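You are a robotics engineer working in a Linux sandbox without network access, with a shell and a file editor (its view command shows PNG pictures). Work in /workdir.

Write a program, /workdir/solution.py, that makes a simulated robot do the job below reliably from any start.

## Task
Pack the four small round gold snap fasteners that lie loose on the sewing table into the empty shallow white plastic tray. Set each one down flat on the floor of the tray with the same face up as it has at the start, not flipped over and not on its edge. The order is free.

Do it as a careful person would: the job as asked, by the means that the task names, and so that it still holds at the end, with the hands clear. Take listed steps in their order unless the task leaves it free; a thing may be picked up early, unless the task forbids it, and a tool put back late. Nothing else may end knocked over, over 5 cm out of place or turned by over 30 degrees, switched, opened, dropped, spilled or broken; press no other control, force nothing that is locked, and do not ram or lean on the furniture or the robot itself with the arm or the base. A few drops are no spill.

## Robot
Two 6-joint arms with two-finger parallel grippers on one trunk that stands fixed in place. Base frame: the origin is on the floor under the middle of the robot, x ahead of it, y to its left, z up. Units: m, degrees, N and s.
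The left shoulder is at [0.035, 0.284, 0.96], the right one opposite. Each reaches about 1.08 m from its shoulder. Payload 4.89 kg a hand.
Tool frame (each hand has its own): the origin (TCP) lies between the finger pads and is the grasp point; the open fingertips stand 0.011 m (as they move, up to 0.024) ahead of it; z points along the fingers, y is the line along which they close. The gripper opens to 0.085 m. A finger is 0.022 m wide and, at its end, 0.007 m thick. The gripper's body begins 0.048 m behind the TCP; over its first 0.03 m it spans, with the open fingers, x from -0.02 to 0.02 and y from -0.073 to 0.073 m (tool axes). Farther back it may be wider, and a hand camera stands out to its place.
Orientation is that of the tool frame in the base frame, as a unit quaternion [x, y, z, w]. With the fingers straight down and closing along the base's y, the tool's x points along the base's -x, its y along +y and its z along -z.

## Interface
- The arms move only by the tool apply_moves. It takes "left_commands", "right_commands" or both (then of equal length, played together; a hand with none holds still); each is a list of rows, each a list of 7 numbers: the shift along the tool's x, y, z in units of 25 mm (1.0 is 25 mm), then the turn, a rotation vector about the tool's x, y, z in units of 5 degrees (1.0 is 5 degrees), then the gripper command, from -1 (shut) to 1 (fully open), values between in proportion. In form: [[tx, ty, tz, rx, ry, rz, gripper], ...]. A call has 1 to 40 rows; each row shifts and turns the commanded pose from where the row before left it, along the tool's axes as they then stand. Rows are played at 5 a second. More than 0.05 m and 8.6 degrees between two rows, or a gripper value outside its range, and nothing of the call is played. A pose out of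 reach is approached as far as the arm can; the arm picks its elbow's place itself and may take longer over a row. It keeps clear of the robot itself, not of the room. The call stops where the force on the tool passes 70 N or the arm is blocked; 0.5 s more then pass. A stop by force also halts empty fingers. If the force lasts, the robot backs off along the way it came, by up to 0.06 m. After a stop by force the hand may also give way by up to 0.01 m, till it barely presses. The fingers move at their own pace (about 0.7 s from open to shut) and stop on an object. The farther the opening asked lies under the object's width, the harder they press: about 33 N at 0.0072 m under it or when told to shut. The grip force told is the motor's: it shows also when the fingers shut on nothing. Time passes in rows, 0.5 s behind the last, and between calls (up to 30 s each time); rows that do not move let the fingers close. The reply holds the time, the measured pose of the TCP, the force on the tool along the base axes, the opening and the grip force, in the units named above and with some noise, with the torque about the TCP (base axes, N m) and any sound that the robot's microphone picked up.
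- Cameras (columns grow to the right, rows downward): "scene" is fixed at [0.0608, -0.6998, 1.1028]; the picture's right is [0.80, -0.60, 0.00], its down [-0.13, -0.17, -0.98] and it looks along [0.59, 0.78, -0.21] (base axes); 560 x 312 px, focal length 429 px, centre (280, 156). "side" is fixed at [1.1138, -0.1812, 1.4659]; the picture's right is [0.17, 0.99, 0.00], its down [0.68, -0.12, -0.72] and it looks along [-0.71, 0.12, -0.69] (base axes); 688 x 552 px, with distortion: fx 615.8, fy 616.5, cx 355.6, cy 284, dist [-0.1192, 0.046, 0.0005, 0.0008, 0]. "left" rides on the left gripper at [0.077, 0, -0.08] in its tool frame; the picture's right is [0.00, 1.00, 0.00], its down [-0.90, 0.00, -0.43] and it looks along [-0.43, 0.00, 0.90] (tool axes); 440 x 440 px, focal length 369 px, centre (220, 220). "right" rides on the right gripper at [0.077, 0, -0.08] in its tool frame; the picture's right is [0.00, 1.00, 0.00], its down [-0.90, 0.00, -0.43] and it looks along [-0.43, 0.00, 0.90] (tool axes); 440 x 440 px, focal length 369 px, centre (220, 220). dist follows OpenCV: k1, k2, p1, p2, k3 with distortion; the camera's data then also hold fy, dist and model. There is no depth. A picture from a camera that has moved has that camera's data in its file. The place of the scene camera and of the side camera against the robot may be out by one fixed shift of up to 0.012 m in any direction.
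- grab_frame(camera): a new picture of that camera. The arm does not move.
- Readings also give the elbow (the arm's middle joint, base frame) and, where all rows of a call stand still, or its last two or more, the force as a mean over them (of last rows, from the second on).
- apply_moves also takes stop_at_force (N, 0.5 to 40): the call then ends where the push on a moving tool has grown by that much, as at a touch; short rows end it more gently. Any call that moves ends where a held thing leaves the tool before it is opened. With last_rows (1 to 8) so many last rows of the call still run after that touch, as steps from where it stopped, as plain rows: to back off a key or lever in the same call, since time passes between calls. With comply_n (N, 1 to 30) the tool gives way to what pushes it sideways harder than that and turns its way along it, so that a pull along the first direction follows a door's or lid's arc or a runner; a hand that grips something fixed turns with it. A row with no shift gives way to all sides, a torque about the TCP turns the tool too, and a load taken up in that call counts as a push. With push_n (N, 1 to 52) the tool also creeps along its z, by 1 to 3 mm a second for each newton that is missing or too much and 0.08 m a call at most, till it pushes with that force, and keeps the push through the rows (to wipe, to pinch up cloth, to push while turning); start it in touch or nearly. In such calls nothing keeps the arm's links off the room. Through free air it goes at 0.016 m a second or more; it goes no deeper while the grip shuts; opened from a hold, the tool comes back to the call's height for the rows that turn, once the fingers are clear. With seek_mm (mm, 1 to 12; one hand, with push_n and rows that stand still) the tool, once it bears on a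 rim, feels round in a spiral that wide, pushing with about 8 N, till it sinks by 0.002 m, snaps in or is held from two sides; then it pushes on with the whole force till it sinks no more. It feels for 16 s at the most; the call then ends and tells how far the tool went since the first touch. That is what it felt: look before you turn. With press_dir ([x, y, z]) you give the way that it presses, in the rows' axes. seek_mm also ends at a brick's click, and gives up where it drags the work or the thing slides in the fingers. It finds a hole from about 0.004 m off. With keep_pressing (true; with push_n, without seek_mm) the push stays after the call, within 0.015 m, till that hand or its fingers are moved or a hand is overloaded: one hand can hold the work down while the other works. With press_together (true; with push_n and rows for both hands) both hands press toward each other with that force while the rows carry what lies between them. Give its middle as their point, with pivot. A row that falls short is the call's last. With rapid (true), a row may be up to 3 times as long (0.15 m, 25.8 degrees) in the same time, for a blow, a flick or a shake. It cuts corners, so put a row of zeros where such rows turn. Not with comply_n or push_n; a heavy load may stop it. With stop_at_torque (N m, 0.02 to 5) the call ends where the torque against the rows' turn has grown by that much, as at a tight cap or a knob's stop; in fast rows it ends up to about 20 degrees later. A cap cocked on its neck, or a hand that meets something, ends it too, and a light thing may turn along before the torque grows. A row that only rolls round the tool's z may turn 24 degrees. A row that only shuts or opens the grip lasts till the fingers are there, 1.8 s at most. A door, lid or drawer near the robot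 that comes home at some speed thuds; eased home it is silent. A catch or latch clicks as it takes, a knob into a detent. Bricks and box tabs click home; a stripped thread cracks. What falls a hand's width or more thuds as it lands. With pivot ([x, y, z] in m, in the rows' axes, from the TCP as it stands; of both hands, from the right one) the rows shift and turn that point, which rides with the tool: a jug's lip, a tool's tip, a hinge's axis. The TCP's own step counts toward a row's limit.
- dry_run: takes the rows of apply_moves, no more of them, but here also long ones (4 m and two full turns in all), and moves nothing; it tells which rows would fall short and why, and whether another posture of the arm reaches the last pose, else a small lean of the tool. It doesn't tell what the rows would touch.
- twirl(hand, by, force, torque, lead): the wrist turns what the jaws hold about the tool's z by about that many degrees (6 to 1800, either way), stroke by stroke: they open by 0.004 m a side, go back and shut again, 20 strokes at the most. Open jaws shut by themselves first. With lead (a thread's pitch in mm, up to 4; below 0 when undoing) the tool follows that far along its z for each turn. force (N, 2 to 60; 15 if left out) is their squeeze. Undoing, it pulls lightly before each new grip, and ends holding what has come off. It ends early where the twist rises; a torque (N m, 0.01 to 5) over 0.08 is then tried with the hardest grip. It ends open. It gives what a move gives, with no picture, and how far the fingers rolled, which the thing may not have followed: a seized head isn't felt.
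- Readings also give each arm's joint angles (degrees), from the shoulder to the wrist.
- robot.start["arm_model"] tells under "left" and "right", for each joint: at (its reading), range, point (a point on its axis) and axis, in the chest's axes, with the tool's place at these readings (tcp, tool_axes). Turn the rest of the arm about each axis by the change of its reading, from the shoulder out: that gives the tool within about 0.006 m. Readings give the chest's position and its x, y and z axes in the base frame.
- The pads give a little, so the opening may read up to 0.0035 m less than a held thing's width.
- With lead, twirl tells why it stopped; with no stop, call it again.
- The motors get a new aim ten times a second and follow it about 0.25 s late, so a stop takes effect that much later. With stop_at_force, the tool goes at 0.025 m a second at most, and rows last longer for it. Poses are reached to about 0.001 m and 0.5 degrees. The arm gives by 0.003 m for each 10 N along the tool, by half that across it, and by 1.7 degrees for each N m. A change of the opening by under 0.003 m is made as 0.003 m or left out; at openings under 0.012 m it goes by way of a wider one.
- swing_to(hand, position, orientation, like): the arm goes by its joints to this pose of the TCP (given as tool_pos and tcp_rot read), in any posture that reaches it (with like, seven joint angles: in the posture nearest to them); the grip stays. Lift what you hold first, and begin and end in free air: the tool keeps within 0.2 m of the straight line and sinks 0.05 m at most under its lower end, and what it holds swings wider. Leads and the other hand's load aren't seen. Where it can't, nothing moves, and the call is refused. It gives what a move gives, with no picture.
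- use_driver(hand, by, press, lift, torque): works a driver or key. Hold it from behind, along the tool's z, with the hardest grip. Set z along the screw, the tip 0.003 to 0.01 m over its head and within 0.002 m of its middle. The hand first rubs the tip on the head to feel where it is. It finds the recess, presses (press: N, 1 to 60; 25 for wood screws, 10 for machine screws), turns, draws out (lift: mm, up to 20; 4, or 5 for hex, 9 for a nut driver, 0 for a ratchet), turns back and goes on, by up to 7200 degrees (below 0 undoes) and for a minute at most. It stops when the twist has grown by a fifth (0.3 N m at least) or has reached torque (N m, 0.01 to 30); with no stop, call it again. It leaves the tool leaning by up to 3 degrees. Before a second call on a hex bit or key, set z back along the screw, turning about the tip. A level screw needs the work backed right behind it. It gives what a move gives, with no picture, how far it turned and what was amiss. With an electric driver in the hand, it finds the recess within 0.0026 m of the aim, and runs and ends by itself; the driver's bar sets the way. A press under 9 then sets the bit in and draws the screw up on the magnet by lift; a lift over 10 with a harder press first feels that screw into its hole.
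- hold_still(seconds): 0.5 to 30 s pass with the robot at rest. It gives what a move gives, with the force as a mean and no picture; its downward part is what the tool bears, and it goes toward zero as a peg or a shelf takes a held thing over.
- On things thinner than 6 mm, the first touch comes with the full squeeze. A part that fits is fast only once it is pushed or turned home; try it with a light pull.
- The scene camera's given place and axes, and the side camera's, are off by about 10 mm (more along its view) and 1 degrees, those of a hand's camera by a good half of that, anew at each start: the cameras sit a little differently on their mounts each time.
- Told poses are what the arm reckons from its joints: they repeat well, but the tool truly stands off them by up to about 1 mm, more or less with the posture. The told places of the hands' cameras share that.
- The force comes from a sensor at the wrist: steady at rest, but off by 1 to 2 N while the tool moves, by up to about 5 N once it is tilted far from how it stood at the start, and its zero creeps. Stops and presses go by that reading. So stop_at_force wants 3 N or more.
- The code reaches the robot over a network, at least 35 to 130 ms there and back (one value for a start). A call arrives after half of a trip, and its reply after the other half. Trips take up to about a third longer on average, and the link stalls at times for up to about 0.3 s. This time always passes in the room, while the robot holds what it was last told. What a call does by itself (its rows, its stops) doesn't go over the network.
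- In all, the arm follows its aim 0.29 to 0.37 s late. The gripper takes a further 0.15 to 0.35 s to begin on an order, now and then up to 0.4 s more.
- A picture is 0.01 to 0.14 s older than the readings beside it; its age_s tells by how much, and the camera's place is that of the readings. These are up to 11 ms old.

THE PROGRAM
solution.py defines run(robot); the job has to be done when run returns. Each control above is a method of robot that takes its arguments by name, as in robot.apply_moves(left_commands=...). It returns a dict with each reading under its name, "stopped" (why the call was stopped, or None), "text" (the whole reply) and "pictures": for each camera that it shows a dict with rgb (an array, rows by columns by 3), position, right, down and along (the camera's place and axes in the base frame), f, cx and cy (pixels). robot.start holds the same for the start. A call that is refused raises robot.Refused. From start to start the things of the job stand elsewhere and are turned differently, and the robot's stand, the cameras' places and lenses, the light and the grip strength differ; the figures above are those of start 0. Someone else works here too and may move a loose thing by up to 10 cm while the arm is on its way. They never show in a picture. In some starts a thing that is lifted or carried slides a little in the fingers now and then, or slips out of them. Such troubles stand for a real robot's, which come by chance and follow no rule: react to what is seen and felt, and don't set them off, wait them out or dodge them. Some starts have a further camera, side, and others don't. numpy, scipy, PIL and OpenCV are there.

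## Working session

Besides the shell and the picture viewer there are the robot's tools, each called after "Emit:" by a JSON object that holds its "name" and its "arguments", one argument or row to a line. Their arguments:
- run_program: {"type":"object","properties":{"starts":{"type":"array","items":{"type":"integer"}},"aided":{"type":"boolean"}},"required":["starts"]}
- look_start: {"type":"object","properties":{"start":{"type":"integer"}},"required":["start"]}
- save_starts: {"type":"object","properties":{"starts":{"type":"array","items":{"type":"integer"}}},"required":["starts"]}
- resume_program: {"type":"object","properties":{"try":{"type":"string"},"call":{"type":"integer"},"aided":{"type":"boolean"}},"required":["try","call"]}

Start 0 reads:
clock: 0.0
left_tool_pos: [0.6423, 0.1787, 1.0514]
left_tcp_rot: [0.001, 1.0, -0.001, 0.001]
left_ft_force: [0.0, 0.0, 0.0]
left_ft_torque: [0.0, 0.0, 0.0]
left_finger_gap: 0.0851
left_grasp_force: 0.0
left_joint angles: [10.2, 17.8, 0.0, 82.7, 100.6, 89.9, 10.1]
left_elbow: [0.187, 0.3899, 1.365]
right_tool_pos: [0.4992, -0.2563, 1.103]
right_tcp_rot: [0.001, 1.0, 0.0, 0.001]
right_ft_force: [0.0, 0.0, 0.0]
right_ft_torque: [0.0, 0.0, 0.0]
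right_finger_gap: 0.0851
right_grasp_force: 0.1
right_joint angles: [3.9, -5.6, 0.0, 101.2, 95.7, 90.0, 4.0]
right_elbow: [0.0179, -0.416, 1.3829]
chest position: [0.0001, 0.0001, 0.9601]
chest axes: [[1.0, -0.0004, 0.0], [0.0004, 1.0, 0.0], [0.0, 0.0, 1.0]]
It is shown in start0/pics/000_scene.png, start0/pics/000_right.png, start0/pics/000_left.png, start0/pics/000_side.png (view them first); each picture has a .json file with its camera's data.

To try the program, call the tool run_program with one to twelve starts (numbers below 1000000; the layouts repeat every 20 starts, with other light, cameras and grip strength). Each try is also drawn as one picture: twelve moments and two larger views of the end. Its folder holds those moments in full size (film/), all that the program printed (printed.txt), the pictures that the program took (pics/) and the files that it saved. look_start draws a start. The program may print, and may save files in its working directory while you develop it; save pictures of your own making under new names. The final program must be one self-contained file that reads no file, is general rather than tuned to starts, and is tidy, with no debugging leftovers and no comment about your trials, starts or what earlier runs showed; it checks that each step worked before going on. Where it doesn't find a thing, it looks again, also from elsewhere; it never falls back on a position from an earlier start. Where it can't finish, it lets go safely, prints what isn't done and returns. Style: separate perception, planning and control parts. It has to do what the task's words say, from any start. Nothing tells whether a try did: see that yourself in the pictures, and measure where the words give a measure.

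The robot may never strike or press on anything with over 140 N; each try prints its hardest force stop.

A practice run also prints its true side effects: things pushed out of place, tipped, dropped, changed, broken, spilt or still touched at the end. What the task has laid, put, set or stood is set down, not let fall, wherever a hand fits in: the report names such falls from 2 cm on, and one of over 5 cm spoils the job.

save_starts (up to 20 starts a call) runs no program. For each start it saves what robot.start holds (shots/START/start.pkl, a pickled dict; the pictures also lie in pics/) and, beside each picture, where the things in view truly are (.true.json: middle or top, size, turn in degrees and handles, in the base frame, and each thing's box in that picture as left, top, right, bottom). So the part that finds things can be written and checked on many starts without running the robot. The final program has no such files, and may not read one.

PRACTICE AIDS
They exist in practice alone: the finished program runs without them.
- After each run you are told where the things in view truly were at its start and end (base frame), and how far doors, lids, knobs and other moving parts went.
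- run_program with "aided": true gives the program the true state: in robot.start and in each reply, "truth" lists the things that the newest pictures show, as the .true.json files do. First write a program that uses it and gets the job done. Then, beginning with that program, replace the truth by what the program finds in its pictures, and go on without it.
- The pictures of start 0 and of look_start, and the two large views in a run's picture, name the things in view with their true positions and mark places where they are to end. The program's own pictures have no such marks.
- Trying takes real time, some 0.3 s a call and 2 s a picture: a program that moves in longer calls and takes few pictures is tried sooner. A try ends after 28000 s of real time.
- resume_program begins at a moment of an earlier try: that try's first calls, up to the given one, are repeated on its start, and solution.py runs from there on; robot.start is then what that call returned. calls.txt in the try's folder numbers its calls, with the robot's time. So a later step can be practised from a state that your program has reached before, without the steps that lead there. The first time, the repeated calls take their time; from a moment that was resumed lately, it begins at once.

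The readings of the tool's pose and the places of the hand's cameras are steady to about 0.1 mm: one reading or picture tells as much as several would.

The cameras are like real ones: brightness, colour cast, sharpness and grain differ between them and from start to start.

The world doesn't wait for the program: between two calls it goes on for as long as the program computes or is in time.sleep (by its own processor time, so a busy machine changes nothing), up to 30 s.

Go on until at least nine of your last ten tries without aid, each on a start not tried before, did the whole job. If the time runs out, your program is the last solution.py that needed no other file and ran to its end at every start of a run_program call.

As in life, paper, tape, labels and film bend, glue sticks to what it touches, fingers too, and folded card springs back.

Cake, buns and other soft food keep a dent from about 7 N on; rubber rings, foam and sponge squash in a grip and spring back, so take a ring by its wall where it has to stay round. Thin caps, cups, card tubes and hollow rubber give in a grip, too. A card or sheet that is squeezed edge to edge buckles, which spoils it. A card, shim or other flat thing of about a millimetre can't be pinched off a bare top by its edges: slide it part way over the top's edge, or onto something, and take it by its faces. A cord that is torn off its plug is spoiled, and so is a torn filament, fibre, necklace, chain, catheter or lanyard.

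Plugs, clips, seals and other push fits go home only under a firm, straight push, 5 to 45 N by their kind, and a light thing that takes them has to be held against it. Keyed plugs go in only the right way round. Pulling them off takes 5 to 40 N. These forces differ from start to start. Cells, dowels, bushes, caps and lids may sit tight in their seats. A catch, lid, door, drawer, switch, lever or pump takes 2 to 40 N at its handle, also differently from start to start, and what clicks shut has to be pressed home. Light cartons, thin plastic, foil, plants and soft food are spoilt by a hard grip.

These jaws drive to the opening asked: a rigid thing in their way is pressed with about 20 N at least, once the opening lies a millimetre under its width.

```bash
cd /workdir; ls -laR . | head -50; cat start0/pics/*.json; nproc; python3 -c "import cv2, scipy, numpy; print(cv2.__version__, scipy.__version__, numpy.__version__)"; pip list 2>/dev/null | head -80
```

```text
.:
total 16
drwxr-xr-x  4 agent agent 4096 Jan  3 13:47 .
drwxr-xr-x 22 root  root  4096 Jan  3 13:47 ..
drwxr-xr-x  2 agent agent 4096 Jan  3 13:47 pics
drwxr-xr-x  3 agent agent 4096 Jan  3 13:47 start0

./pics:
total 8
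drwxr-xr-x 2 agent agent 4096 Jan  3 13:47 .
drwxr-xr-x 4 agent agent 4096 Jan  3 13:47 ..

./start0:
total 12
drwxr-xr-x 3 agent agent 4096 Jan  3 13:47 .
drwxr-xr-x 4 agent agent 4096 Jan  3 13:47 ..
drwxr-xr-x 2 agent agent 4096 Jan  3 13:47 pics

./start0/pics:
total 1388
drwxr-xr-x 2 agent agent   4096 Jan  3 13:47 .
drwxr-xr-x 3 agent agent   4096 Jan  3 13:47 ..
-rw-r--r-- 1 agent agent    197 Jan  1  1970 000_left.json
-rw-r--r-- 1 agent agent 216990 Jan  1  1970 000_left.png
-rw-r--r-- 1 agent agent    198 Jan  1  1970 000_right.json
-rw-r--r-- 1 agent agent 275735 Jan  1  1970 000_right.png
-rw-r--r-- 1 agent agent    199 Jan  1  1970 000_scene.json
-rw-r--r-- 1 agent agent 302420 Jan  1  1970 000_scene.png
-rw-r--r-- 1 agent agent    275 Jan  1  1970 000_side.json
-rw-r--r-- 1 agent agent 594234 Jan  1  1970 000_side.png
{"position": [0.5657, 0.1784, 1.1323], "right": [0.0025, 1.0, -0.0023], "down": [0.9021, -0.0012, 0.4314], "along": [0.4314, -0.0032, -0.9021], "f": 368.7, "cx": 220.0, "cy": 220.0, "age_s": 0.073}{"position": [0.4213, -0.2558, 1.1846], "right": [0.0034, 1.0, -0.0008], "down": [0.9019, -0.0027, 0.4319], "along": [0.4319, -0.0022, -0.9019], "f": 368.7, "cx": 220.0, "cy": 220.0, "age_s": 0.072}{"position": [0.0608, -0.6998, 1.1028], "right": [0.7998, -0.6003, 0.0], "down": [-0.1274, -0.1697, -0.9772], "along": [0.5866, 0.7816, -0.2122], "f": 428.6, "cx": 280.0, "cy": 156.0, "age_s": 0.085}{"position": [1.1138, -0.1812, 1.4659], "right": [0.1713, 0.9852, 0.0], "down": [0.6838, -0.1189, -0.7199], "along": [-0.7093, 0.1233, -0.6941], "f": 615.8, "cx": 355.6, "cy": 284.0, "fy": 616.5, "dist": [-0.1192, 0.046, 0.0005, 0.0008, 0], "model": "radial", "age_s": 0.097}2
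4.12.0 1.16.1 2.3.5
```

View /workdir/start0/pics/000_scene.png

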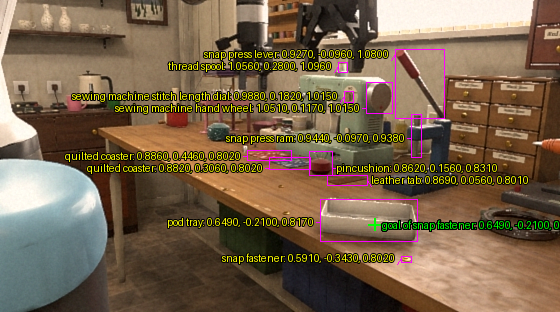

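View /workdir/start0/pics/000_right.png

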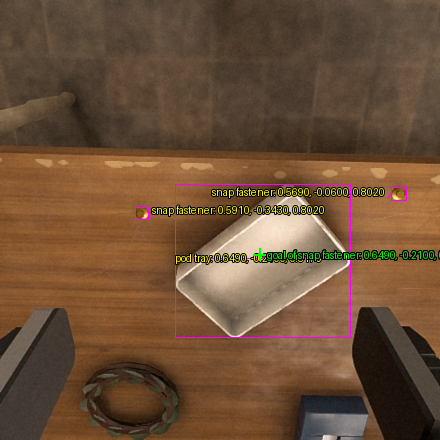

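View /workdir/start0/pics/000_left.png

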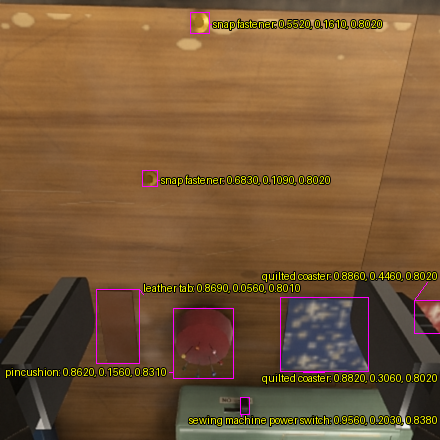

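View /workdir/start0/pics/000_side.png

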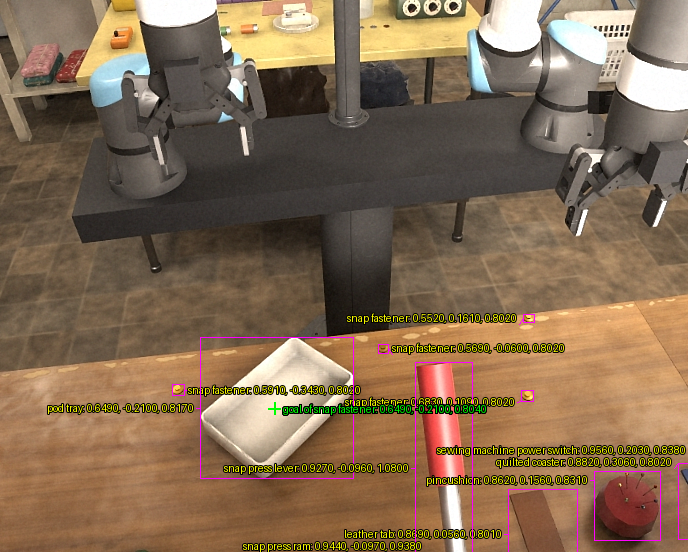

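Emit:
{"name": "save_starts", "arguments": {
  "starts": [0,1,2,3,4,5,6,7,8,9,10,11,12,13,14,15,16,17,18,19]
}}

```text
shots/0: start.pkl, pics/000_scene.true.json, pics/000_right.true.json, pics/000_left.true.json, pics/000_side.true.json
shots/1: start.pkl, pics/000_scene.true.json, pics/000_right.true.json, pics/000_left.true.json, pics/000_side.true.json
shots/2: start.pkl, pics/000_scene.true.json, pics/000_right.true.json, pics/000_left.true.json, pics/000_side.true.json
shots/3: start.pkl, pics/000_scene.true.json, pics/000_right.true.json, pics/000_left.true.json, pics/000_side.true.json
shots/4: start.pkl, pics/000_scene.true.json, pics/000_right.true.json, pics/000_left.true.json, pics/000_side.true.json
shots/5: start.pkl, pics/000_scene.true.json, pics/000_right.true.json, pics/000_left.true.json, pics/000_side.true.json
shots/6: start.pkl, pics/000_scene.true.json, pics/000_right.true.json, pics/000_left.true.json, pics/000_side.true.json
shots/7: start.pkl, pics/000_scene.true.json, pics/000_right.true.json, pics/000_left.true.json, pics/000_side.true.json
shots/8: start.pkl, pics/000_scene.true.json, pics/000_right.true.json, pics/000_left.true.json, pics/000_side.true.json
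shots/9: start.pkl, pics/000_scene.true.json, pics/000_right.true.json, pics/000_left.true.json, pics/000_side.true.json
shots/10: start.pkl, pics/000_scene.true.json, pics/000_right.true.json, pics/000_left.true.json, pics/000_side.true.json
shots/11: start.pkl, pics/000_scene.true.json, pics/000_right.true.json, pics/000_left.true.json, pics/000_side.true.json
shots/12: start.pkl, pics/000_scene.true.json, pics/000_right.true.json, pics/000_left.true.json, pics/000_side.true.json
shots/13: start.pkl, pics/000_scene.true.json, pics/000_right.true.json, pics/000_left.true.json, pics/000_side.true.json
shots/14: start.pkl, pics/000_scene.true.json, pics/000_right.true.json, pics/000_left.true.json, pics/000_side.true.json
shots/15: start.pkl, pics/000_scene.true.json, pics/000_right.true.json, pics/000_left.true.json, pics/000_side.true.json
shots/16: start.pkl, pics/000_scene.true.json, pics/000_right.true.json, pics/000_left.true.json, pics/000_side.true.json
shots/17: start.pkl, pics/000_scene.true.json, pics/000_right.true.json, pics/000_left.true.json, pics/000_side.true.json
shots/18: start.pkl, pics/000_scene.true.json, pics/000_right.true.json, pics/000_left.true.json, pics/000_side.true.json
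shots/19: start.pkl, pics/000_scene.true.json, pics/000_right.true.json, pics/000_left.true.json, pics/000_side.true.json
```

```bash
cd /workdir; ls shots/0 shots/0/pics; cat shots/0/pics/000_right.true.json; echo; cat shots/0/pics/000_side.true.json; echo; python3 -c "
import pickle, pprint
s=pickle.load(open('shots/0/start.pkl','rb'))
for k,v in s.items():
    if k=='pictures':
        for c,p in v.items(): print(c,{a:(b if a!='rgb' else b.shape) for a,b in p.items()})
    else: print(k,':',v)
"
```

```text
shots/0:
pics
start.pkl

shots/0/pics:
000_left.json
000_left.png
000_left.true.json
000_right.json
000_right.png
000_right.true.json
000_scene.json
000_scene.png
000_scene.true.json
000_side.json
000_side.png
000_side.true.json
{"time_s": 0.0, "things": [{"name": "snap fastener", "centre": [0.569, -0.06, 0.802], "size": [0.015, 0.015, 0.005], "yaw": 83.0, "tilt": 0, "foot_top_z": [0.8, 0.805], "box": [391, 187, 406, 200]}, {"name": "pod tray", "top": [0.649, -0.21, 0.804], "size": [0.164, 0.104], "yaw": 131.0}, {"name": "snap fastener", "centre": [0.591, -0.343, 0.802], "size": [0.015, 0.015, 0.005], "yaw": 0.0, "tilt": 0, "foot_top_z": [0.8, 0.805], "box": [135, 207, 148, 219]}, {"name": "snap fastener", "centre": [0.683, 0.109, 0.802], "size": [0.015, 0.015, 0.005], "yaw": 3.0, "tilt": 0, "foot_top_z": [0.8, 0.805]}, {"name": "snap fastener", "centre": [0.552, 0.161, 0.802], "size": [0.015, 0.015, 0.005], "yaw": 24.0, "tilt": 0, "foot_top_z": [0.8, 0.805]}, {"name": "pincushion", "centre": [0.862, 0.156, 0.831], "size": [0.068, 0.068, 0.062], "yaw": 88.0, "tilt": 0, "foot_top_z": [0.8, 0.862]}, {"name": "pod tray", "centre": [0.649, -0.21, 0.817], "size": [0.17, 0.11, 0.035], "yaw": 131.0, "tilt": 0, "foot_top_z": [0.8, 0.835], "box": [175, 184, 350, 337]}, {"name":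 "sewing machine stitch length dial", "centre": [0.988, 0.182, 1.015], "handles": [[0.981, 0.182, 1.015]], "moves": "turns", "axis": [1.0, -0.03, 0.0], "pivot": [0.998, 0.182, 1.015], "now": 60.0, "shut_open": [0.0, 120.0]}, {"name": "leather tab", "centre": [0.869, 0.056, 0.801], "size": [0.11, 0.04, 0.003], "yaw": 178.0, "tilt": 0, "foot_top_z": [0.8, 0.803]}, {"name": "quilted coaster", "centre": [0.882, 0.306, 0.802], "size": [0.11, 0.11, 0.004], "yaw": 88.0, "tilt": 0, "foot_top_z": [0.8, 0.804]}, {"name": "sewing machine power switch", "centre": [0.956, 0.203, 0.838], "handles": [[0.954, 0.203, 0.838]], "moves": "slides", "axis": [-0.03, -1.0, 0.0], "now": 0.0, "shut_open": [0.0, 0.018]}, {"name": "snap press lever", "centre": [0.927, -0.096, 1.08], "handles": [[0.894, -0.095, 1.109]], "moves": "turns", "axis": [-0.03, -1.0, 0.0], "pivot": [1.044, -0.1, 0.98], "now": -0.0, "shut_open": [0.0, 40.0]}, {"name": "sewing machine hand wheel", "centre": [1.051, 0.117, 1.015], "handles": [[1.051, 0.115, 1.015]], "moves": "turns", "axis": [-0.03, -1.0, 0.0], "pivot": [1.051, 0.12, 1.015], "now": -0.0, "shut_open": [0.0, 360.0]}, {"name": "snap press ram", "centre": [0.944, -0.097, 0.938], "moves": "slides", "axis": [0.0, 0.0, -1.0], "now": -0.0, "shut_open": [0.0, 0.06]}, {"name": "thread spool", "centre": [1.056, 0.28, 1.096], "size": [0.029, 0.028, 0.044], "yaw": 88.0, "tilt": 0, "foot_top_z": [1.074, 1.118]}, {"name": "quilted coaster", "centre": [0.886, 0.446, 0.802], "size": [0.11, 0.11, 0.004], "yaw": 88.0, "tilt": 0, "foot_top_z": [0.8, 0.804]}]}
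{"time_s": 0.0, "things": [{"name": "snap fastener", "centre": [0.569, -0.06, 0.802], "size": [0.015, 0.015, 0.005], "yaw": 83.0, "tilt": 0, "foot_top_z": [0.8, 0.805], "box": [378, 344, 388, 353]}, {"name": "pod tray", "top": [0.649, -0.21, 0.804], "size": [0.164, 0.104], "yaw": 131.0}, {"name": "snap fastener", "centre": [0.591, -0.343, 0.802], "size": [0.015, 0.015, 0.005], "yaw": 0.0, "tilt": 0, "foot_top_z": [0.8, 0.805], "box": [172, 384, 184, 395]}, {"name": "snap fastener", "centre": [0.683, 0.109, 0.802], "size": [0.015, 0.015, 0.005], "yaw": 3.0, "tilt": 0, "foot_top_z": [0.8, 0.805], "box": [521, 390, 533, 401]}, {"name": "snap fastener", "centre": [0.552, 0.161, 0.802], "size": [0.015, 0.015, 0.005], "yaw": 24.0, "tilt": 0, "foot_top_z": [0.8, 0.805], "box": [523, 314, 534, 322]}, {"name": "pincushion", "centre": [0.862, 0.156, 0.831], "size": [0.068, 0.068, 0.062], "yaw": 88.0, "tilt": 0, "foot_top_z": [0.8, 0.862], "box": [594, 471, 660, 540]}, {"name": "pod tray", "centre": [0.649, -0.21, 0.817], "size": [0.17, 0.11, 0.035], "yaw": 131.0, "tilt": 0, "foot_top_z": [0.8, 0.835], "box": [200, 337, 353, 478]}, {"name": "sewing machine stitch length dial", "centre": [0.988, 0.182, 1.015], "handles": [[0.981, 0.182, 1.015]], "moves": "turns", "axis": [1.0, -0.03, 0.0], "pivot": [0.998, 0.182, 1.015], "now": 60.0, "shut_open": [0.0, 120.0]}, {"name": "leather tab", "centre": [0.869, 0.056, 0.801], "size": [0.11, 0.04, 0.003], "yaw": 178.0, "tilt": 0, "foot_top_z": [0.8, 0.803], "box": [508, 489, 577, 578]}, {"name": "quilted coaster", "centre": [0.882, 0.306, 0.802], "size": [0.11, 0.11, 0.004], "yaw": 88.0, "tilt": 0, "foot_top_z": [0.8, 0.804], "box": [678, 463, 719, 539]}, {"name": "sewing machine power switch", "centre": [0.956, 0.203, 0.838], "handles": [[0.954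, 0.203, 0.838]], "moves": "slides", "axis": [-0.03, -1.0, 0.0], "now": 0.0, "shut_open": [0.0, 0.018], "box": [707, 565, 716, 571]}, {"name": "snap press lever", "centre": [0.927, -0.096, 1.08], "handles": [[0.894, -0.095, 1.109]], "moves": "turns", "axis": [-0.03, -1.0, 0.0], "pivot": [1.044, -0.1, 0.98], "now": -0.0, "shut_open": [0.0, 40.0], "box": [415, 362, 472, 579]}, {"name": "sewing machine hand wheel", "centre": [1.051, 0.117, 1.015], "handles": [[1.051, 0.115, 1.015]], "moves": "turns", "axis": [-0.03, -1.0, 0.0], "pivot": [1.051, 0.12, 1.015], "now": -0.0, "shut_open": [0.0, 360.0]}, {"name": "snap press ram", "centre": [0.944, -0.097, 0.938], "moves": "slides", "axis": [0.0, 0.0, -1.0], "now": -0.0, "shut_open": [0.0, 0.06], "box": [428, 555, 449, 579]}, {"name": "thread spool", "centre": [1.056, 0.28, 1.096], "size": [0.029, 0.028, 0.044], "yaw": 88.0, "tilt": 0, "foot_top_z": [1.074, 1.118]}, {"name": "quilted coaster", "centre": [0.886, 0.446, 0.802], "size": [0.11, 0.11, 0.004], "yaw": 88.0, "tilt": 0, "foot_top_z": [0.8, 0.804]}]}
stopped : None
text : clock: 0.0
left_tool_pos: [0.6423, 0.1787, 1.0514]
left_tcp_rot: [0.001, 1.0, -0.001, 0.001]
left_ft_force: [0.0, 0.0, 0.0]
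left_ft_torque: [0.0, 0.0, 0.0]
left_finger_gap: 0.0851
left_grasp_force: 0.0
left_joint angles: [10.2, 17.8, 0.0, 82.7, 100.6, 89.9, 10.1]
left_elbow: [0.187, 0.3899, 1.365]
right_tool_pos: [0.4992, -0.2563, 1.103]
right_tcp_rot: [0.001, 1.0, 0.0, 0.001]
right_ft_force: [0.0, 0.0, 0.0]
right_ft_torque: [0.0, 0.0, 0.0]
right_finger_gap: 0.0851
right_grasp_force: 0.1
right_joint angles: [3.9, -5.6, 0.0, 101.2, 95.7, 90.0, 4.0]
right_elbow: [0.0179, -0.416, 1.3829]
chest position: [0.0001, 0.0001, 0.9601]
chest axes: [[1.0, -0.0004, 0.0], [0.0004, 1.0, 0.0], [0.0, 0.0, 1.0]]
clock : 0.0
left_tool_pos : [0.6423, 0.1787, 1.0514]
left_tcp_rot : [0.001, 1.0, -0.001, 0.001]
left_ft_force : [0.0, 0.0, 0.0]
left_ft_torque : [0.0, 0.0, 0.0]
left_finger_gap : 0.0851
left_grasp_force : 0.0
left_joint angles : [10.2, 17.8, 0.0, 82.7, 100.6, 89.9, 10.1]
left_elbow : [0.187, 0.3899, 1.365]
right_tool_pos : [0.4992, -0.2563, 1.103]
right_tcp_rot : [0.001, 1.0, 0.0, 0.001]
right_ft_force : [0.0, 0.0, 0.0]
right_ft_torque : [0.0, 0.0, 0.0]
right_finger_gap : 0.0851
right_grasp_force : 0.1
right_joint angles : [3.9, -5.6, 0.0, 101.2, 95.7, 90.0, 4.0]
right_elbow : [0.0179, -0.416, 1.3829]
chest position : [0.0001, 0.0001, 0.9601]
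chest axes : [[1.0, -0.0004, 0.0], [0.0004, 1.0, 0.0], [0.0, 0.0, 1.0]]
scene {'position': array([ 0.0608, -0.6998,  1.1028]), 'right': array([ 0.7998, -0.6003,  0.    ]), 'down': array([-0.1274, -0.1697, -0.9772]), 'along': array([ 0.5866,  0.7816, -0.2122]), 'f': 428.6, 'cx': 280.0, 'cy': 156.0, 'age_s': 0.085, 'rgb': (312, 560, 3)}
right {'position': array([ 0.4213, -0.2558,  1.1846]), 'right': array([ 3.4e-03,  1.0e+00, -8.0e-04]), 'down': array([ 0.9019, -0.0027,  0.4319]), 'along': array([ 0.4319, -0.0022, -0.9019]), 'f': 368.7, 'cx': 220.0, 'cy': 220.0, 'age_s': 0.072, 'rgb': (440, 440, 3)}
left {'position': array([0.5657, 0.1784, 1.1323]), 'right': array([ 0.0025,  1.    , -0.0023]), 'down': array([ 0.9021, -0.0012,  0.4314]), 'along': array([ 0.4314, -0.0032, -0.9021]), 'f': 368.7, 'cx': 220.0, 'cy': 220.0, 'age_s': 0.073, 'rgb': (440, 440, 3)}
side {'position': array([ 1.1138, -0.1812,  1.4659]), 'right': array([0.1713, 0.9852, 0.    ]), 'down': array([ 0.6838, -0.1189, -0.7199]), 'along': array([-0.7093,  0.1233, -0.6941]), 'f': 615.8, 'cx': 355.6, 'cy': 284.0, 'fy': 616.5, 'dist': array([-0.1192,  0.046 ,  0.0005,  0.0008,  0.    ]), 'model': 'radial', 'age_s': 0.097, 'rgb': (552, 688, 3)}
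arm_model : {'left': {'at': [10.19, 17.76, 0.0, 82.72, 100.6, 89.93, 10.12], 'range': [[-170.0, 170.0], [-95.0, 112.0], [0.0, 0.0], [2.0, 164.0], [-66.0, 273.0], [-170.0, 170.0], [-175.0, 175.0]], 'point': [[0.06, 0.42, 0.0], [0.0356, 0.2842, 0.0], [0.0356, 0.2842, 0.0], [0.1863, 0.3902, 0.4047], [0.5657, 0.322, 0.3335], [0.5433, 0.197, 0.3335], [0.6419, 0.1792, 0.2337]], 'axis': [[0.0, 0.0, -1.0], [0.1769, 0.9842, 0.0], [0.0, 0.0, 0.0], [0.1769, 0.9842, 0.0], [-0.1769, -0.9842, 0.0], [0.9842, -0.1769, 0.0021], [-0.0018, 0.0015, 1.0]], 'slides': [False, False, False, False, False, False, False], 'tcp': [0.6421, 0.1789, 0.0916], 'tool_axes': [[-1.0, 0.0013, -0.0018], [0.0013, 1.0, -0.0015], [0.0018, -0.0015, -1.0]]}, 'right': {'at': [3.86, -5.57, 0.0, 101.15, 95.7, 90.0, 3.99], 'range': [[-170.0, 170.0], [-95.0, 112.0], [0.0, 0.0], [2.0, 164.0], [-66.0, 273.0], [-170.0, 170.0], [-175.0, 175.0]], 'point': [[0.06, -0.42, 0.0], [0.0507, -0.2823, 0.0], [0.0507, -0.2823, 0.0], [0.0184, -0.4158, 0.423], [0.4076, -0.3895, 0.3849], [0.3991, -0.2628, 0.3849], [0.499, -0.256, 0.2851]], 'axis': [[0.0, 0.0, 1.0], [-0.0674, 0.9977, 0.0], [0.0, 0.0, 0.0], [-0.0674, 0.9977, 0.0], [0.0674, -0.9977, 0.0], [-0.9977, -0.0674, -0.0021], [0.0021, 0.0002, -1.0]], 'slides': [False, False, False, False, False, False, False], 'tcp': [0.4993, -0.256, 0.1431], 'tool_axes': [[-1.0, 0.0022, -0.0021], [0.0022, 1.0, 0.0002], [0.0021, 0.0002, -1.0]]}}
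```

```bash
cd /workdir; cat > ov.py <<'E'
import pickle, json, glob, numpy as np
names={}
for i in range(20):
    s=pickle.load(open(f'shots/{i}/start.pkl','rb'))
    th={}
    for f in glob.glob(f'shots/{i}/pics/*.true.json'):
        for t in json.load(open(f))['things']:
            key=(t['name'],tuple(t.get('centre',t.get('top'))))
            th.setdefault(key,t); 
            th[key].setdefault('cams',[])
            if 'box' in t: th[key]['cams'].append(f.split('_')[-1].split('.')[0])
    print(i,'L',s['left_tool_pos'],s['left_tcp_rot'],'R',s['right_tool_pos'],list(s['pictures']), s['chest position'])
    for (n,c),t in sorted(th.items()):
        names.setdefault(n,[]).append(c)
        if n in('snap fastener','pod tray'): print('    ',n,c,t.get('size'),t.get('yaw'),t.get('tilt'),t.get('foot_top_z'),t['cams'])
for n,c in names.items():
    c=np.array(c); print(n,len(c),c.min(0),c.max(0))
E
python3 ov.py
```

```text
0 L [0.6423, 0.1787, 1.0514] [0.001, 1.0, -0.001, 0.001] R [0.4992, -0.2563, 1.103] ['scene', 'right', 'left', 'side'] [0.0001, 0.0001, 0.9601]
     pod tray (0.649, -0.21, 0.804) [0.164, 0.104] 131.0 None None []
     pod tray (0.649, -0.21, 0.817) [0.17, 0.11, 0.035] 131.0 0 [0.8, 0.835] ['side', 'scene', 'right']
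     snap fastener (0.552, 0.161, 0.802) [0.015, 0.015, 0.005] 24.0 0 [0.8, 0.805] ['side', 'left']
     snap fastener (0.569, -0.06, 0.802) [0.015, 0.015, 0.005] 83.0 0 [0.8, 0.805] ['side', 'right']
     snap fastener (0.591, -0.343, 0.802) [0.015, 0.015, 0.005] 0.0 0 [0.8, 0.805] ['side', 'scene', 'right']
     snap fastener (0.683, 0.109, 0.802) [0.015, 0.015, 0.005] 3.0 0 [0.8, 0.805] ['side', 'left']
1 L [0.6259, 0.241, 1.0426] [0.0, 1.0, -0.001, 0.0] R [0.6492, -0.3683, 1.0977] ['scene', 'right', 'left', 'side'] [-0.0, -0.0, 0.9599]
     pod tray (0.685, -0.011, 0.804) [0.164, 0.104] 73.0 None None []
     pod tray (0.685, -0.011, 0.817) [0.17, 0.11, 0.035] 73.0 0 [0.8, 0.835] ['side', 'scene', 'left']
     snap fastener (0.65, 0.128, 0.802) [0.015, 0.015, 0.005] -32.0 0 [0.8, 0.805] ['side', 'scene', 'left']
     snap fastener (0.684, -0.404, 0.802) [0.015, 0.015, 0.005] -28.0 0 [0.8, 0.805] ['side', 'right']
     snap fastener (0.717, -0.337, 0.802) [0.015, 0.015, 0.005] 141.0 0 [0.8, 0.805] ['side', 'right']
     snap fastener (0.743, 0.349, 0.802) [0.015, 0.015, 0.005] 31.0 0 [0.8, 0.805] ['side', 'scene', 'left']
2 L [0.5708, 0.2747, 1.0321] [0.0, 1.0, 0.0, 0.0] R [0.5502, -0.1071, 1.0371] ['scene', 'right', 'left', 'side'] [0.0, -0.0001, 0.96]
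     pod tray (0.509, 0.021, 0.804) [0.164, 0.104] -87.0 None None []
     pod tray (0.509, 0.021, 0.817) [0.17, 0.11, 0.035] -87.0 0 [0.8, 0.835] ['side', 'scene', 'right', 'left']
     snap fastener (0.514, -0.092, 0.802) [0.015, 0.015, 0.005] 25.0 0 [0.8, 0.805] ['side', 'scene', 'right']
     snap fastener (0.575, 0.452, 0.802) [0.015, 0.015, 0.005] 50.0 0 [0.8, 0.805] ['side', 'left']
     snap fastener (0.611, 0.225, 0.802) [0.015, 0.015, 0.005] 65.0 0 [0.8, 0.805] ['side', 'left']
     snap fastener (0.648, -0.222, 0.802) [0.015, 0.015, 0.005] -110.0 0 [0.8, 0.805] ['side', 'scene', 'right']
3 L [0.6342, 0.1362, 1.0414] [0.0, 1.0, 0.0, 0.001] R [0.489, -0.3747, 1.102] ['scene', 'right', 'left', 'side'] [-0.0, -0.0003, 0.9599]
     pod tray (0.66, -0.162, 0.804) [0.164, 0.104] 98.0 None None []
     pod tray (0.66, -0.162, 0.817) [0.17, 0.11, 0.035] 98.0 0 [0.8, 0.835] ['side', 'scene', 'right']
     snap fastener (0.593, 0.135, 0.802) [0.015, 0.015, 0.005] -66.0 0 [0.8, 0.805] ['side', 'left']
     snap fastener (0.671, -0.311, 0.802) [0.015, 0.015, 0.005] 152.0 0 [0.8, 0.805] ['side', 'scene', 'right']
     snap fastener (0.705, -0.378, 0.802) [0.015, 0.015, 0.005] -66.0 0 [0.8, 0.805] ['side', 'scene', 'right']
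     snap fastener (0.769, 0.128, 0.802) [0.015, 0.015, 0.005] -162.0 0 [0.8, 0.805] ['side', 'left']
4 L [0.6416, 0.3648, 1.0416] [0.0, 1.0, 0.0, 0.0] R [0.5719, -0.2049, 1.0237] ['scene', 'right', 'left', 'side'] [-0.0001, -0.0, 0.9598]
     pod tray (0.594, 0.044, 0.804) [0.164, 0.104] -101.0 None None []
     pod tray (0.594, 0.044, 0.817) [0.17, 0.11, 0.035] -101.0 0 [0.8, 0.835] ['side', 'scene', 'right']
     snap fastener (0.532, 0.396, 0.802) [0.015, 0.015, 0.005] 68.0 0 [0.8, 0.805] ['side', 'left']
     snap fastener (0.639, 0.252, 0.802) [0.015, 0.015, 0.005] 59.0 0 [0.8, 0.805] ['side', 'left']
     snap fastener (0.671, -0.202, 0.802) [0.015, 0.015, 0.005] -92.0 0 [0.8, 0.805] ['side', 'scene', 'right']
     snap fastener (0.711, 0.0, 0.802) [0.015, 0.015, 0.005] 45.0 0 [0.8, 0.805] ['side', 'scene', 'right']
5 L [0.5453, 0.1293, 1.0633] [0.0, 1.0, 0.0, 0.0] R [0.5109, -0.2301, 1.1132] ['scene', 'right', 'left', 'side'] [-0.0, -0.0, 0.96]
     pod tray (0.603, -0.086, 0.804) [0.164, 0.104] 84.0 None None []
     pod tray (0.603, -0.086, 0.817) [0.17, 0.11, 0.035] 84.0 0 [0.8, 0.835] ['side', 'scene', 'right', 'left']
     snap fastener (0.512, -0.098, 0.802) [0.015, 0.015, 0.005] -36.0 0 [0.8, 0.805] ['side', 'right']
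     snap fastener (0.562, 0.193, 0.802) [0.015, 0.015, 0.005] -54.0 0 [0.8, 0.805] ['side', 'scene', 'left']
     snap fastener (0.607, -0.271, 0.802) [0.015, 0.015, 0.005] 34.0 0 [0.8, 0.805] ['side', 'scene', 'right']
     snap fastener (0.697, -0.055, 0.802) [0.015, 0.015, 0.005] 25.0 0 [0.8, 0.805] ['side', 'scene', 'right', 'left']
6 L [0.5706, 0.2381, 1.108] [0.0, 1.0, 0.0, 0.0] R [0.5776, -0.1525, 1.0923] ['scene', 'right', 'left', 'side'] [0.0001, -0.0001, 0.9599]
     pod tray (0.664, 0.077, 0.804) [0.164, 0.104] 71.0 None None []
     pod tray (0.664, 0.077, 0.817) [0.17, 0.11, 0.035] 71.0 0 [0.8, 0.835] ['side', 'scene', 'right', 'left']
     snap fastener (0.529, 0.096, 0.802) [0.015, 0.015, 0.005] -111.0 0 [0.8, 0.805] ['side', 'left']
     snap fastener (0.558, -0.044, 0.802) [0.015, 0.015, 0.005] 19.0 0 [0.8, 0.805] ['side', 'scene', 'right']
     snap fastener (0.594, -0.137, 0.802) [0.015, 0.015, 0.005] -1.0 0 [0.8, 0.805] ['side', 'scene', 'right']
     snap fastener (0.761, 0.224, 0.802) [0.015, 0.015, 0.005] -50.0 0 [0.8, 0.805] ['side', 'left']
7 L [0.6019, 0.3697, 1.0511] [0.0, 1.0, 0.0, 0.0] R [0.5413, -0.1459, 1.0514] ['scene', 'right', 'left', 'side'] [-0.0, -0.0001, 0.9599]
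     pod tray (0.626, 0.041, 0.804) [0.164, 0.104] 41.0 None None []
     pod tray (0.626, 0.041, 0.817) [0.17, 0.11, 0.035] 41.0 0 [0.8, 0.835] ['side', 'scene', 'right']
     snap fastener (0.673, -0.096, 0.802) [0.015, 0.015, 0.005] 98.0 0 [0.8, 0.805] ['side', 'right']
     snap fastener (0.714, 0.205, 0.802) [0.015, 0.015, 0.005] 139.0 0 [0.8, 0.805] ['side', 'left']
     snap fastener (0.721, 0.444, 0.802) [0.015, 0.015, 0.005] 125.0 0 [0.8, 0.805] ['side', 'scene', 'left']
     snap fastener (0.775, -0.346, 0.802) [0.015, 0.015, 0.005] -84.0 0 [0.8, 0.805] ['side']
8 L [0.5429, 0.1406, 1.0704] [-0.001, 1.0, 0.001, 0.001] R [0.606, -0.3698, 1.0289] ['scene', 'right', 'left', 'side'] [0.0001, 0.0, 0.9599]
     pod tray (0.74, -0.136, 0.804) [0.164, 0.104] -88.0 None None []
     pod tray (0.74, -0.136, 0.817) [0.17, 0.11, 0.035] -88.0 0 [0.8, 0.835] ['side', 'scene', 'right', 'left']
     snap fastener (0.525, -0.309, 0.802) [0.015, 0.015, 0.005] -70.0 0 [0.8, 0.805] ['side', 'scene', 'right']
     snap fastener (0.605, -0.087, 0.802) [0.015, 0.015, 0.005] -105.0 0 [0.8, 0.805] ['side', 'scene', 'left']
     snap fastener (0.607, 0.236, 0.802) [0.015, 0.015, 0.005] -25.0 0 [0.8, 0.805] ['side', 'scene', 'left']
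     snap fastener (0.754, -0.375, 0.802) [0.015, 0.015, 0.005] 5.0 0 [0.8, 0.805] ['side', 'scene', 'right']
9 L [0.6652, 0.354, 1.0792] [0.0, 1.0, 0.0, 0.0] R [0.5957, -0.1747, 1.0321] ['scene', 'right', 'left', 'side'] [0.0, -0.0001, 0.9601]
     pod tray (0.67, 0.047, 0.804) [0.164, 0.104] 128.0 None None []
     pod tray (0.67, 0.047, 0.817) [0.17, 0.11, 0.035] 128.0 0 [0.8, 0.835] ['side', 'scene', 'right']
     snap fastener (0.488, 0.22, 0.802) [0.015, 0.015, 0.005] -161.0 0 [0.8, 0.805] ['side', 'scene']
     snap fastener (0.563, -0.113, 0.802) [0.015, 0.015, 0.005] -107.0 0 [0.8, 0.805] ['side', 'right']
     snap fastener (0.707, 0.328, 0.802) [0.015, 0.015, 0.005] 119.0 0 [0.8, 0.805] ['side', 'scene', 'left']
     snap fastener (0.71, -0.221, 0.802) [0.015, 0.015, 0.005] -44.0 0 [0.8, 0.805] ['side', 'right']
10 L [0.4745, 0.2981, 1.1117] [0.0, 1.0, 0.0, -0.001] R [0.5512, -0.1032, 1.0937] ['scene', 'right', 'left', 'side'] [-0.0, -0.0, 0.9601]
     pod tray (0.588, 0.228, 0.804) [0.164, 0.104] -78.0 None None []
     pod tray (0.588, 0.228, 0.817) [0.17, 0.11, 0.035] -78.0 0 [0.8, 0.835] ['side', 'scene', 'left']
     snap fastener (0.599, 0.495, 0.802) [0.015, 0.015, 0.005] -180.0 0 [0.8, 0.805] ['side', 'scene', 'left']
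     snap fastener (0.629, 0.385, 0.802) [0.015, 0.015, 0.005] -67.0 0 [0.8, 0.805] ['side', 'scene', 'left']
     snap fastener (0.633, -0.273, 0.802) [0.015, 0.015, 0.005] 143.0 0 [0.8, 0.805] ['side', 'right']
     snap fastener (0.778, -0.044, 0.802) [0.015, 0.015, 0.005] 73.0 0 [0.8, 0.805] ['side', 'right']
11 L [0.6375, 0.2972, 1.0335] [0.0, 1.0, 0.0, 0.001] R [0.5313, -0.3012, 1.1122] ['scene', 'right', 'left', 'side'] [-0.0, 0.0001, 0.9599]
     pod tray (0.653, -0.009, 0.804) [0.164, 0.104] 2.0 None None []
     pod tray (0.653, -0.009, 0.817) [0.17, 0.11, 0.035] 2.0 0 [0.8, 0.835] ['side', 'scene', 'right']
     snap fastener (0.477, 0.198, 0.802) [0.015, 0.015, 0.005] -169.0 0 [0.8, 0.805] ['side', 'scene']
     snap fastener (0.511, -0.294, 0.802) [0.015, 0.015, 0.005] 83.0 0 [0.8, 0.805] ['side', 'scene', 'right']
     snap fastener (0.539, 0.253, 0.802) [0.015, 0.015, 0.005] -69.0 0 [0.8, 0.805] ['side', 'scene', 'left']
     snap fastener (0.693, -0.226, 0.802) [0.015, 0.015, 0.005] -43.0 0 [0.8, 0.805] ['side', 'scene', 'right']
12 L [0.5906, 0.1978, 1.0484] [0.0, 1.0, 0.0, 0.0] R [0.4952, -0.2628, 1.1004] ['scene', 'right', 'left', 'side'] [0.0001, 0.0, 0.9601]
     pod tray (0.68, -0.026, 0.804) [0.164, 0.104] 10.0 None None []
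     pod tray (0.68, -0.026, 0.817) [0.17, 0.11, 0.035] 10.0 0 [0.8, 0.835] ['side', 'scene', 'right', 'left']
     snap fastener (0.535, -0.002, 0.802) [0.015, 0.015, 0.005] 115.0 0 [0.8, 0.805] ['scene']
     snap fastener (0.616, 0.31, 0.802) [0.015, 0.015, 0.005] -108.0 0 [0.8, 0.805] ['side', 'left']
     snap fastener (0.641, -0.148, 0.802) [0.015, 0.015, 0.005] -159.0 0 [0.8, 0.805] ['side', 'scene', 'right']
     snap fastener (0.702, -0.143, 0.802) [0.015, 0.015, 0.005] 46.0 0 [0.8, 0.805] ['side', 'scene', 'right']
13 L [0.527, 0.19, 1.0397] [0.0, 1.0, 0.0, 0.0] R [0.596, -0.3479, 1.0253] ['scene', 'right', 'left', 'side'] [0.0, -0.0, 0.9603]
     pod tray (0.625, -0.027, 0.804) [0.164, 0.104] -140.0 None None []
     pod tray (0.625, -0.027, 0.817) [0.17, 0.11, 0.035] -140.0 0 [0.8, 0.835] ['side', 'scene', 'left']
     snap fastener (0.616, -0.259, 0.802) [0.015, 0.015, 0.005] 12.0 0 [0.8, 0.805] ['side', 'scene', 'right']
     snap fastener (0.616, 0.238, 0.802) [0.015, 0.015, 0.005] -26.0 0 [0.8, 0.805] ['side', 'left']
     snap fastener (0.62, 0.2, 0.802) [0.015, 0.015, 0.005] 105.0 0 [0.8, 0.805] ['side', 'left']
     snap fastener (0.729, -0.278, 0.802) [0.015, 0.015, 0.005] -110.0 0 [0.8, 0.805] ['side', 'scene', 'right']
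14 L [0.4866, 0.2782, 1.1031] [0.001, 1.0, 0.0, 0.0] R [0.6017, -0.2056, 1.0162] ['scene', 'right', 'left', 'side'] [-0.0001, 0.0001, 0.9599]
     pod tray (0.625, 0.043, 0.804) [0.164, 0.104] 88.0 None None []
     pod tray (0.625, 0.043, 0.817) [0.17, 0.11, 0.035] 88.0 0 [0.8, 0.835] ['side', 'scene', 'right', 'left']
     snap fastener (0.595, -0.12, 0.802) [0.015, 0.015, 0.005] 84.0 0 [0.8, 0.805] ['side', 'scene', 'right']
     snap fastener (0.706, -0.318, 0.802) [0.015, 0.015, 0.005] -96.0 0 [0.8, 0.805] ['scene', 'right']
     snap fastener (0.712, 0.45, 0.802) [0.015, 0.015, 0.005] 50.0 0 [0.8, 0.805] ['side', 'left']
     snap fastener (0.722, 0.236, 0.802) [0.015, 0.015, 0.005] 132.0 0 [0.8, 0.805] ['side', 'left']
15 L [0.4853, 0.2804, 1.1111] [0.0, 1.0, 0.0, 0.0] R [0.6243, -0.232, 1.0421] ['scene', 'right', 'left', 'side'] [0.0001, -0.0001, 0.9599]
     pod tray (0.607, 0.032, 0.804) [0.164, 0.104] -70.0 None None []
     pod tray (0.607, 0.032, 0.817) [0.17, 0.11, 0.035] -70.0 0 [0.8, 0.835] ['side', 'scene', 'right', 'left']
     snap fastener (0.665, 0.313, 0.802) [0.015, 0.015, 0.005] -73.0 0 [0.8, 0.805] ['side', 'scene', 'left']
     snap fastener (0.673, 0.169, 0.802) [0.015, 0.015, 0.005] -3.0 0 [0.8, 0.805] ['side', 'scene', 'left']
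     snap fastener (0.676, -0.171, 0.802) [0.015, 0.015, 0.005] 105.0 0 [0.8, 0.805] ['side', 'right']
     snap fastener (0.696, -0.234, 0.802) [0.015, 0.015, 0.005] 113.0 0 [0.8, 0.805] ['side', 'right']
16 L [0.5972, 0.1456, 1.0307] [0.001, 1.0, 0.0, 0.001] R [0.6366, -0.3998, 1.0657] ['scene', 'right', 'left', 'side'] [0.0001, -0.0, 0.96]
     pod tray (0.673, -0.195, 0.804) [0.164, 0.104] 85.0 None None []
     pod tray (0.673, -0.195, 0.817) [0.17, 0.11, 0.035] 85.0 0 [0.8, 0.835] ['side', 'scene', 'right']
     snap fastener (0.454, -0.183, 0.802) [0.015, 0.015, 0.005] -122.0 0 [0.8, 0.805] ['side']
     snap fastener (0.477, -0.444, 0.802) [0.015, 0.015, 0.005] 64.0 0 [0.8, 0.805] ['side']
     snap fastener (0.515, 0.201, 0.802) [0.015, 0.015, 0.005] 38.0 0 [0.8, 0.805] ['side', 'scene', 'left']
     snap fastener (0.624, 0.256, 0.802) [0.015, 0.015, 0.005] 8.0 0 [0.8, 0.805] ['side', 'scene', 'left']
17 L [0.5796, 0.1937, 1.0118] [0.0, 1.0, 0.0, 0.0] R [0.6059, -0.3058, 1.076] ['scene', 'right', 'left', 'side'] [-0.0001, 0.0, 0.9599]
     pod tray (0.612, -0.03, 0.804) [0.164, 0.104] -13.0 None None []
     pod tray (0.612, -0.03, 0.817) [0.17, 0.11, 0.035] -13.0 0 [0.8, 0.835] ['side', 'scene', 'right', 'left']
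     snap fastener (0.504, -0.125, 0.802) [0.015, 0.015, 0.005] -38.0 0 [0.8, 0.805] ['side', 'right']
     snap fastener (0.657, 0.264, 0.802) [0.015, 0.015, 0.005] -56.0 0 [0.8, 0.805] ['side', 'scene', 'left']
     snap fastener (0.718, -0.148, 0.802) [0.015, 0.015, 0.005] -124.0 0 [0.8, 0.805] ['side', 'scene', 'right']
     snap fastener (0.725, -0.06, 0.802) [0.015, 0.015, 0.005] 74.0 0 [0.8, 0.805] ['side', 'scene']
18 L [0.516, 0.2191, 1.0693] [0.0, 1.0, -0.001, 0.0] R [0.5889, -0.2656, 1.0853] ['scene', 'right', 'left', 'side'] [-0.0001, 0.0001, 0.96]
     pod tray (0.609, 0.172, 0.804) [0.164, 0.104] -98.0 None None []
     pod tray (0.609, 0.172, 0.817) [0.17, 0.11, 0.035] -98.0 0 [0.8, 0.835] ['side', 'scene', 'left']
     snap fastener (0.699, -0.047, 0.802) [0.015, 0.015, 0.005] 82.0 0 [0.8, 0.805] ['side', 'scene', 'right']
     snap fastener (0.7, -0.357, 0.802) [0.015, 0.015, 0.005] 24.0 0 [0.8, 0.805] ['side', 'scene', 'right']
     snap fastener (0.703, 0.113, 0.802) [0.015, 0.015, 0.005] 79.0 0 [0.8, 0.805] ['side', 'left']
     snap fastener (0.715, -0.005, 0.802) [0.015, 0.015, 0.005] 37.0 0 [0.8, 0.805] ['side', 'left']
19 L [0.68, 0.2241, 1.0442] [0.0, 1.0, 0.0, 0.0] R [0.6406, -0.2253, 1.0351] ['scene', 'right', 'left', 'side'] [0.0001, 0.0001, 0.96]
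     pod tray (0.621, 0.009, 0.804) [0.164, 0.104] 29.0 None None []
     pod tray (0.621, 0.009, 0.817) [0.17, 0.11, 0.035] 29.0 0 [0.8, 0.835] ['side', 'scene', 'right', 'left']
     snap fastener (0.539, 0.205, 0.802) [0.015, 0.015, 0.005] -6.0 0 [0.8, 0.805] ['side']
     snap fastener (0.631, 0.237, 0.802) [0.015, 0.015, 0.005] 119.0 0 [0.8, 0.805] ['side', 'left']
     snap fastener (0.632, -0.116, 0.802) [0.015, 0.015, 0.005] 140.0 0 [0.8, 0.805] ['side', 'scene', 'right']
     snap fastener (0.692, -0.332, 0.802) [0.015, 0.015, 0.005] -1.0 0 [0.8, 0.805] ['side', 'scene', 'right']
leather tab 18 [0.761 0.008 0.801] [0.873 0.227 0.801]
pincushion 19 [0.742 0.108 0.831] [0.872 0.325 0.831]
pod tray 40 [ 0.509 -0.21   0.804] [0.74  0.228 0.817]
quilted coaster 20 [0.742 0.264 0.802] [0.892 0.576 0.802]
sewing machine hand wheel 8 [0.934 0.069 1.015] [1.051 0.311 1.015]
sewing machine power switch 13 [0.828 0.156 0.838] [0.96  0.384 0.838]
sewing machine stitch length dial 15 [0.863 0.133 1.015] [0.991 0.367 1.015]
snap fastener 80 [ 0.454 -0.444  0.802] [0.778 0.495 0.802]
snap press lever 18 [ 0.839 -0.147  1.08 ] [0.93 0.1  1.08]
snap press ram 15 [ 0.856 -0.149  0.938] [0.944 0.085 0.938]
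thread spool 4 [0.987 0.264 1.096] [1.056 0.427 1.096]
gift bow 10 [ 0.734 -0.559  0.811] [ 0.828 -0.412  0.811]
little wreath 13 [ 0.784 -0.433  0.811] [ 0.88  -0.208  0.811]
sewing machine 4 [0.914 0.425 0.943] [1.025 0.513 0.943]
sewing machine run button 5 [0.919 0.132 0.91 ] [0.996 0.354 0.91 ]
thimble 2 [0.743 0.634 0.811] [0.804 0.645 0.811]
calico remnant 1 [ 0.905 -0.549  0.801] [ 0.905 -0.549  0.801]
glue gun stand switch 1 [ 0.982 -0.19   0.833] [ 0.982 -0.19   0.833]
```

```bash
cd /workdir; cat > mont.py <<'E'
import pickle, numpy as np, cv2
for cam in ['left','right','scene','side']:
  for part in range(2):
    ims=[]
    for i in range(part*10,part*10+10):
        s=pickle.load(open(f'shots/{i}/start.pkl','rb'))
        im=s['pictures'][cam]['rgb'][:,:,::-1].copy()
        if cam=='side': im=cv2.resize(im,(516,414),interpolation=cv2.INTER_AREA)
        if cam=='scene': im=cv2.resize(im,(560,312))
        if cam in('left','right'): im=cv2.resize(im,(440,440))
        cv2.putText(im,str(i),(5,25),0,0.8,(0,255,0),2)
        ims.append(im)
    while len(ims)%4: ims.append(np.zeros_like(ims[0]))
    cv2.imwrite(f'pics/m_{cam}{part}.png',np.vstack([np.hstack(ims[k:k+4]) for k in range(0,len(ims),4)]))
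E
python3 mont.py
```

```text
(no output)
```

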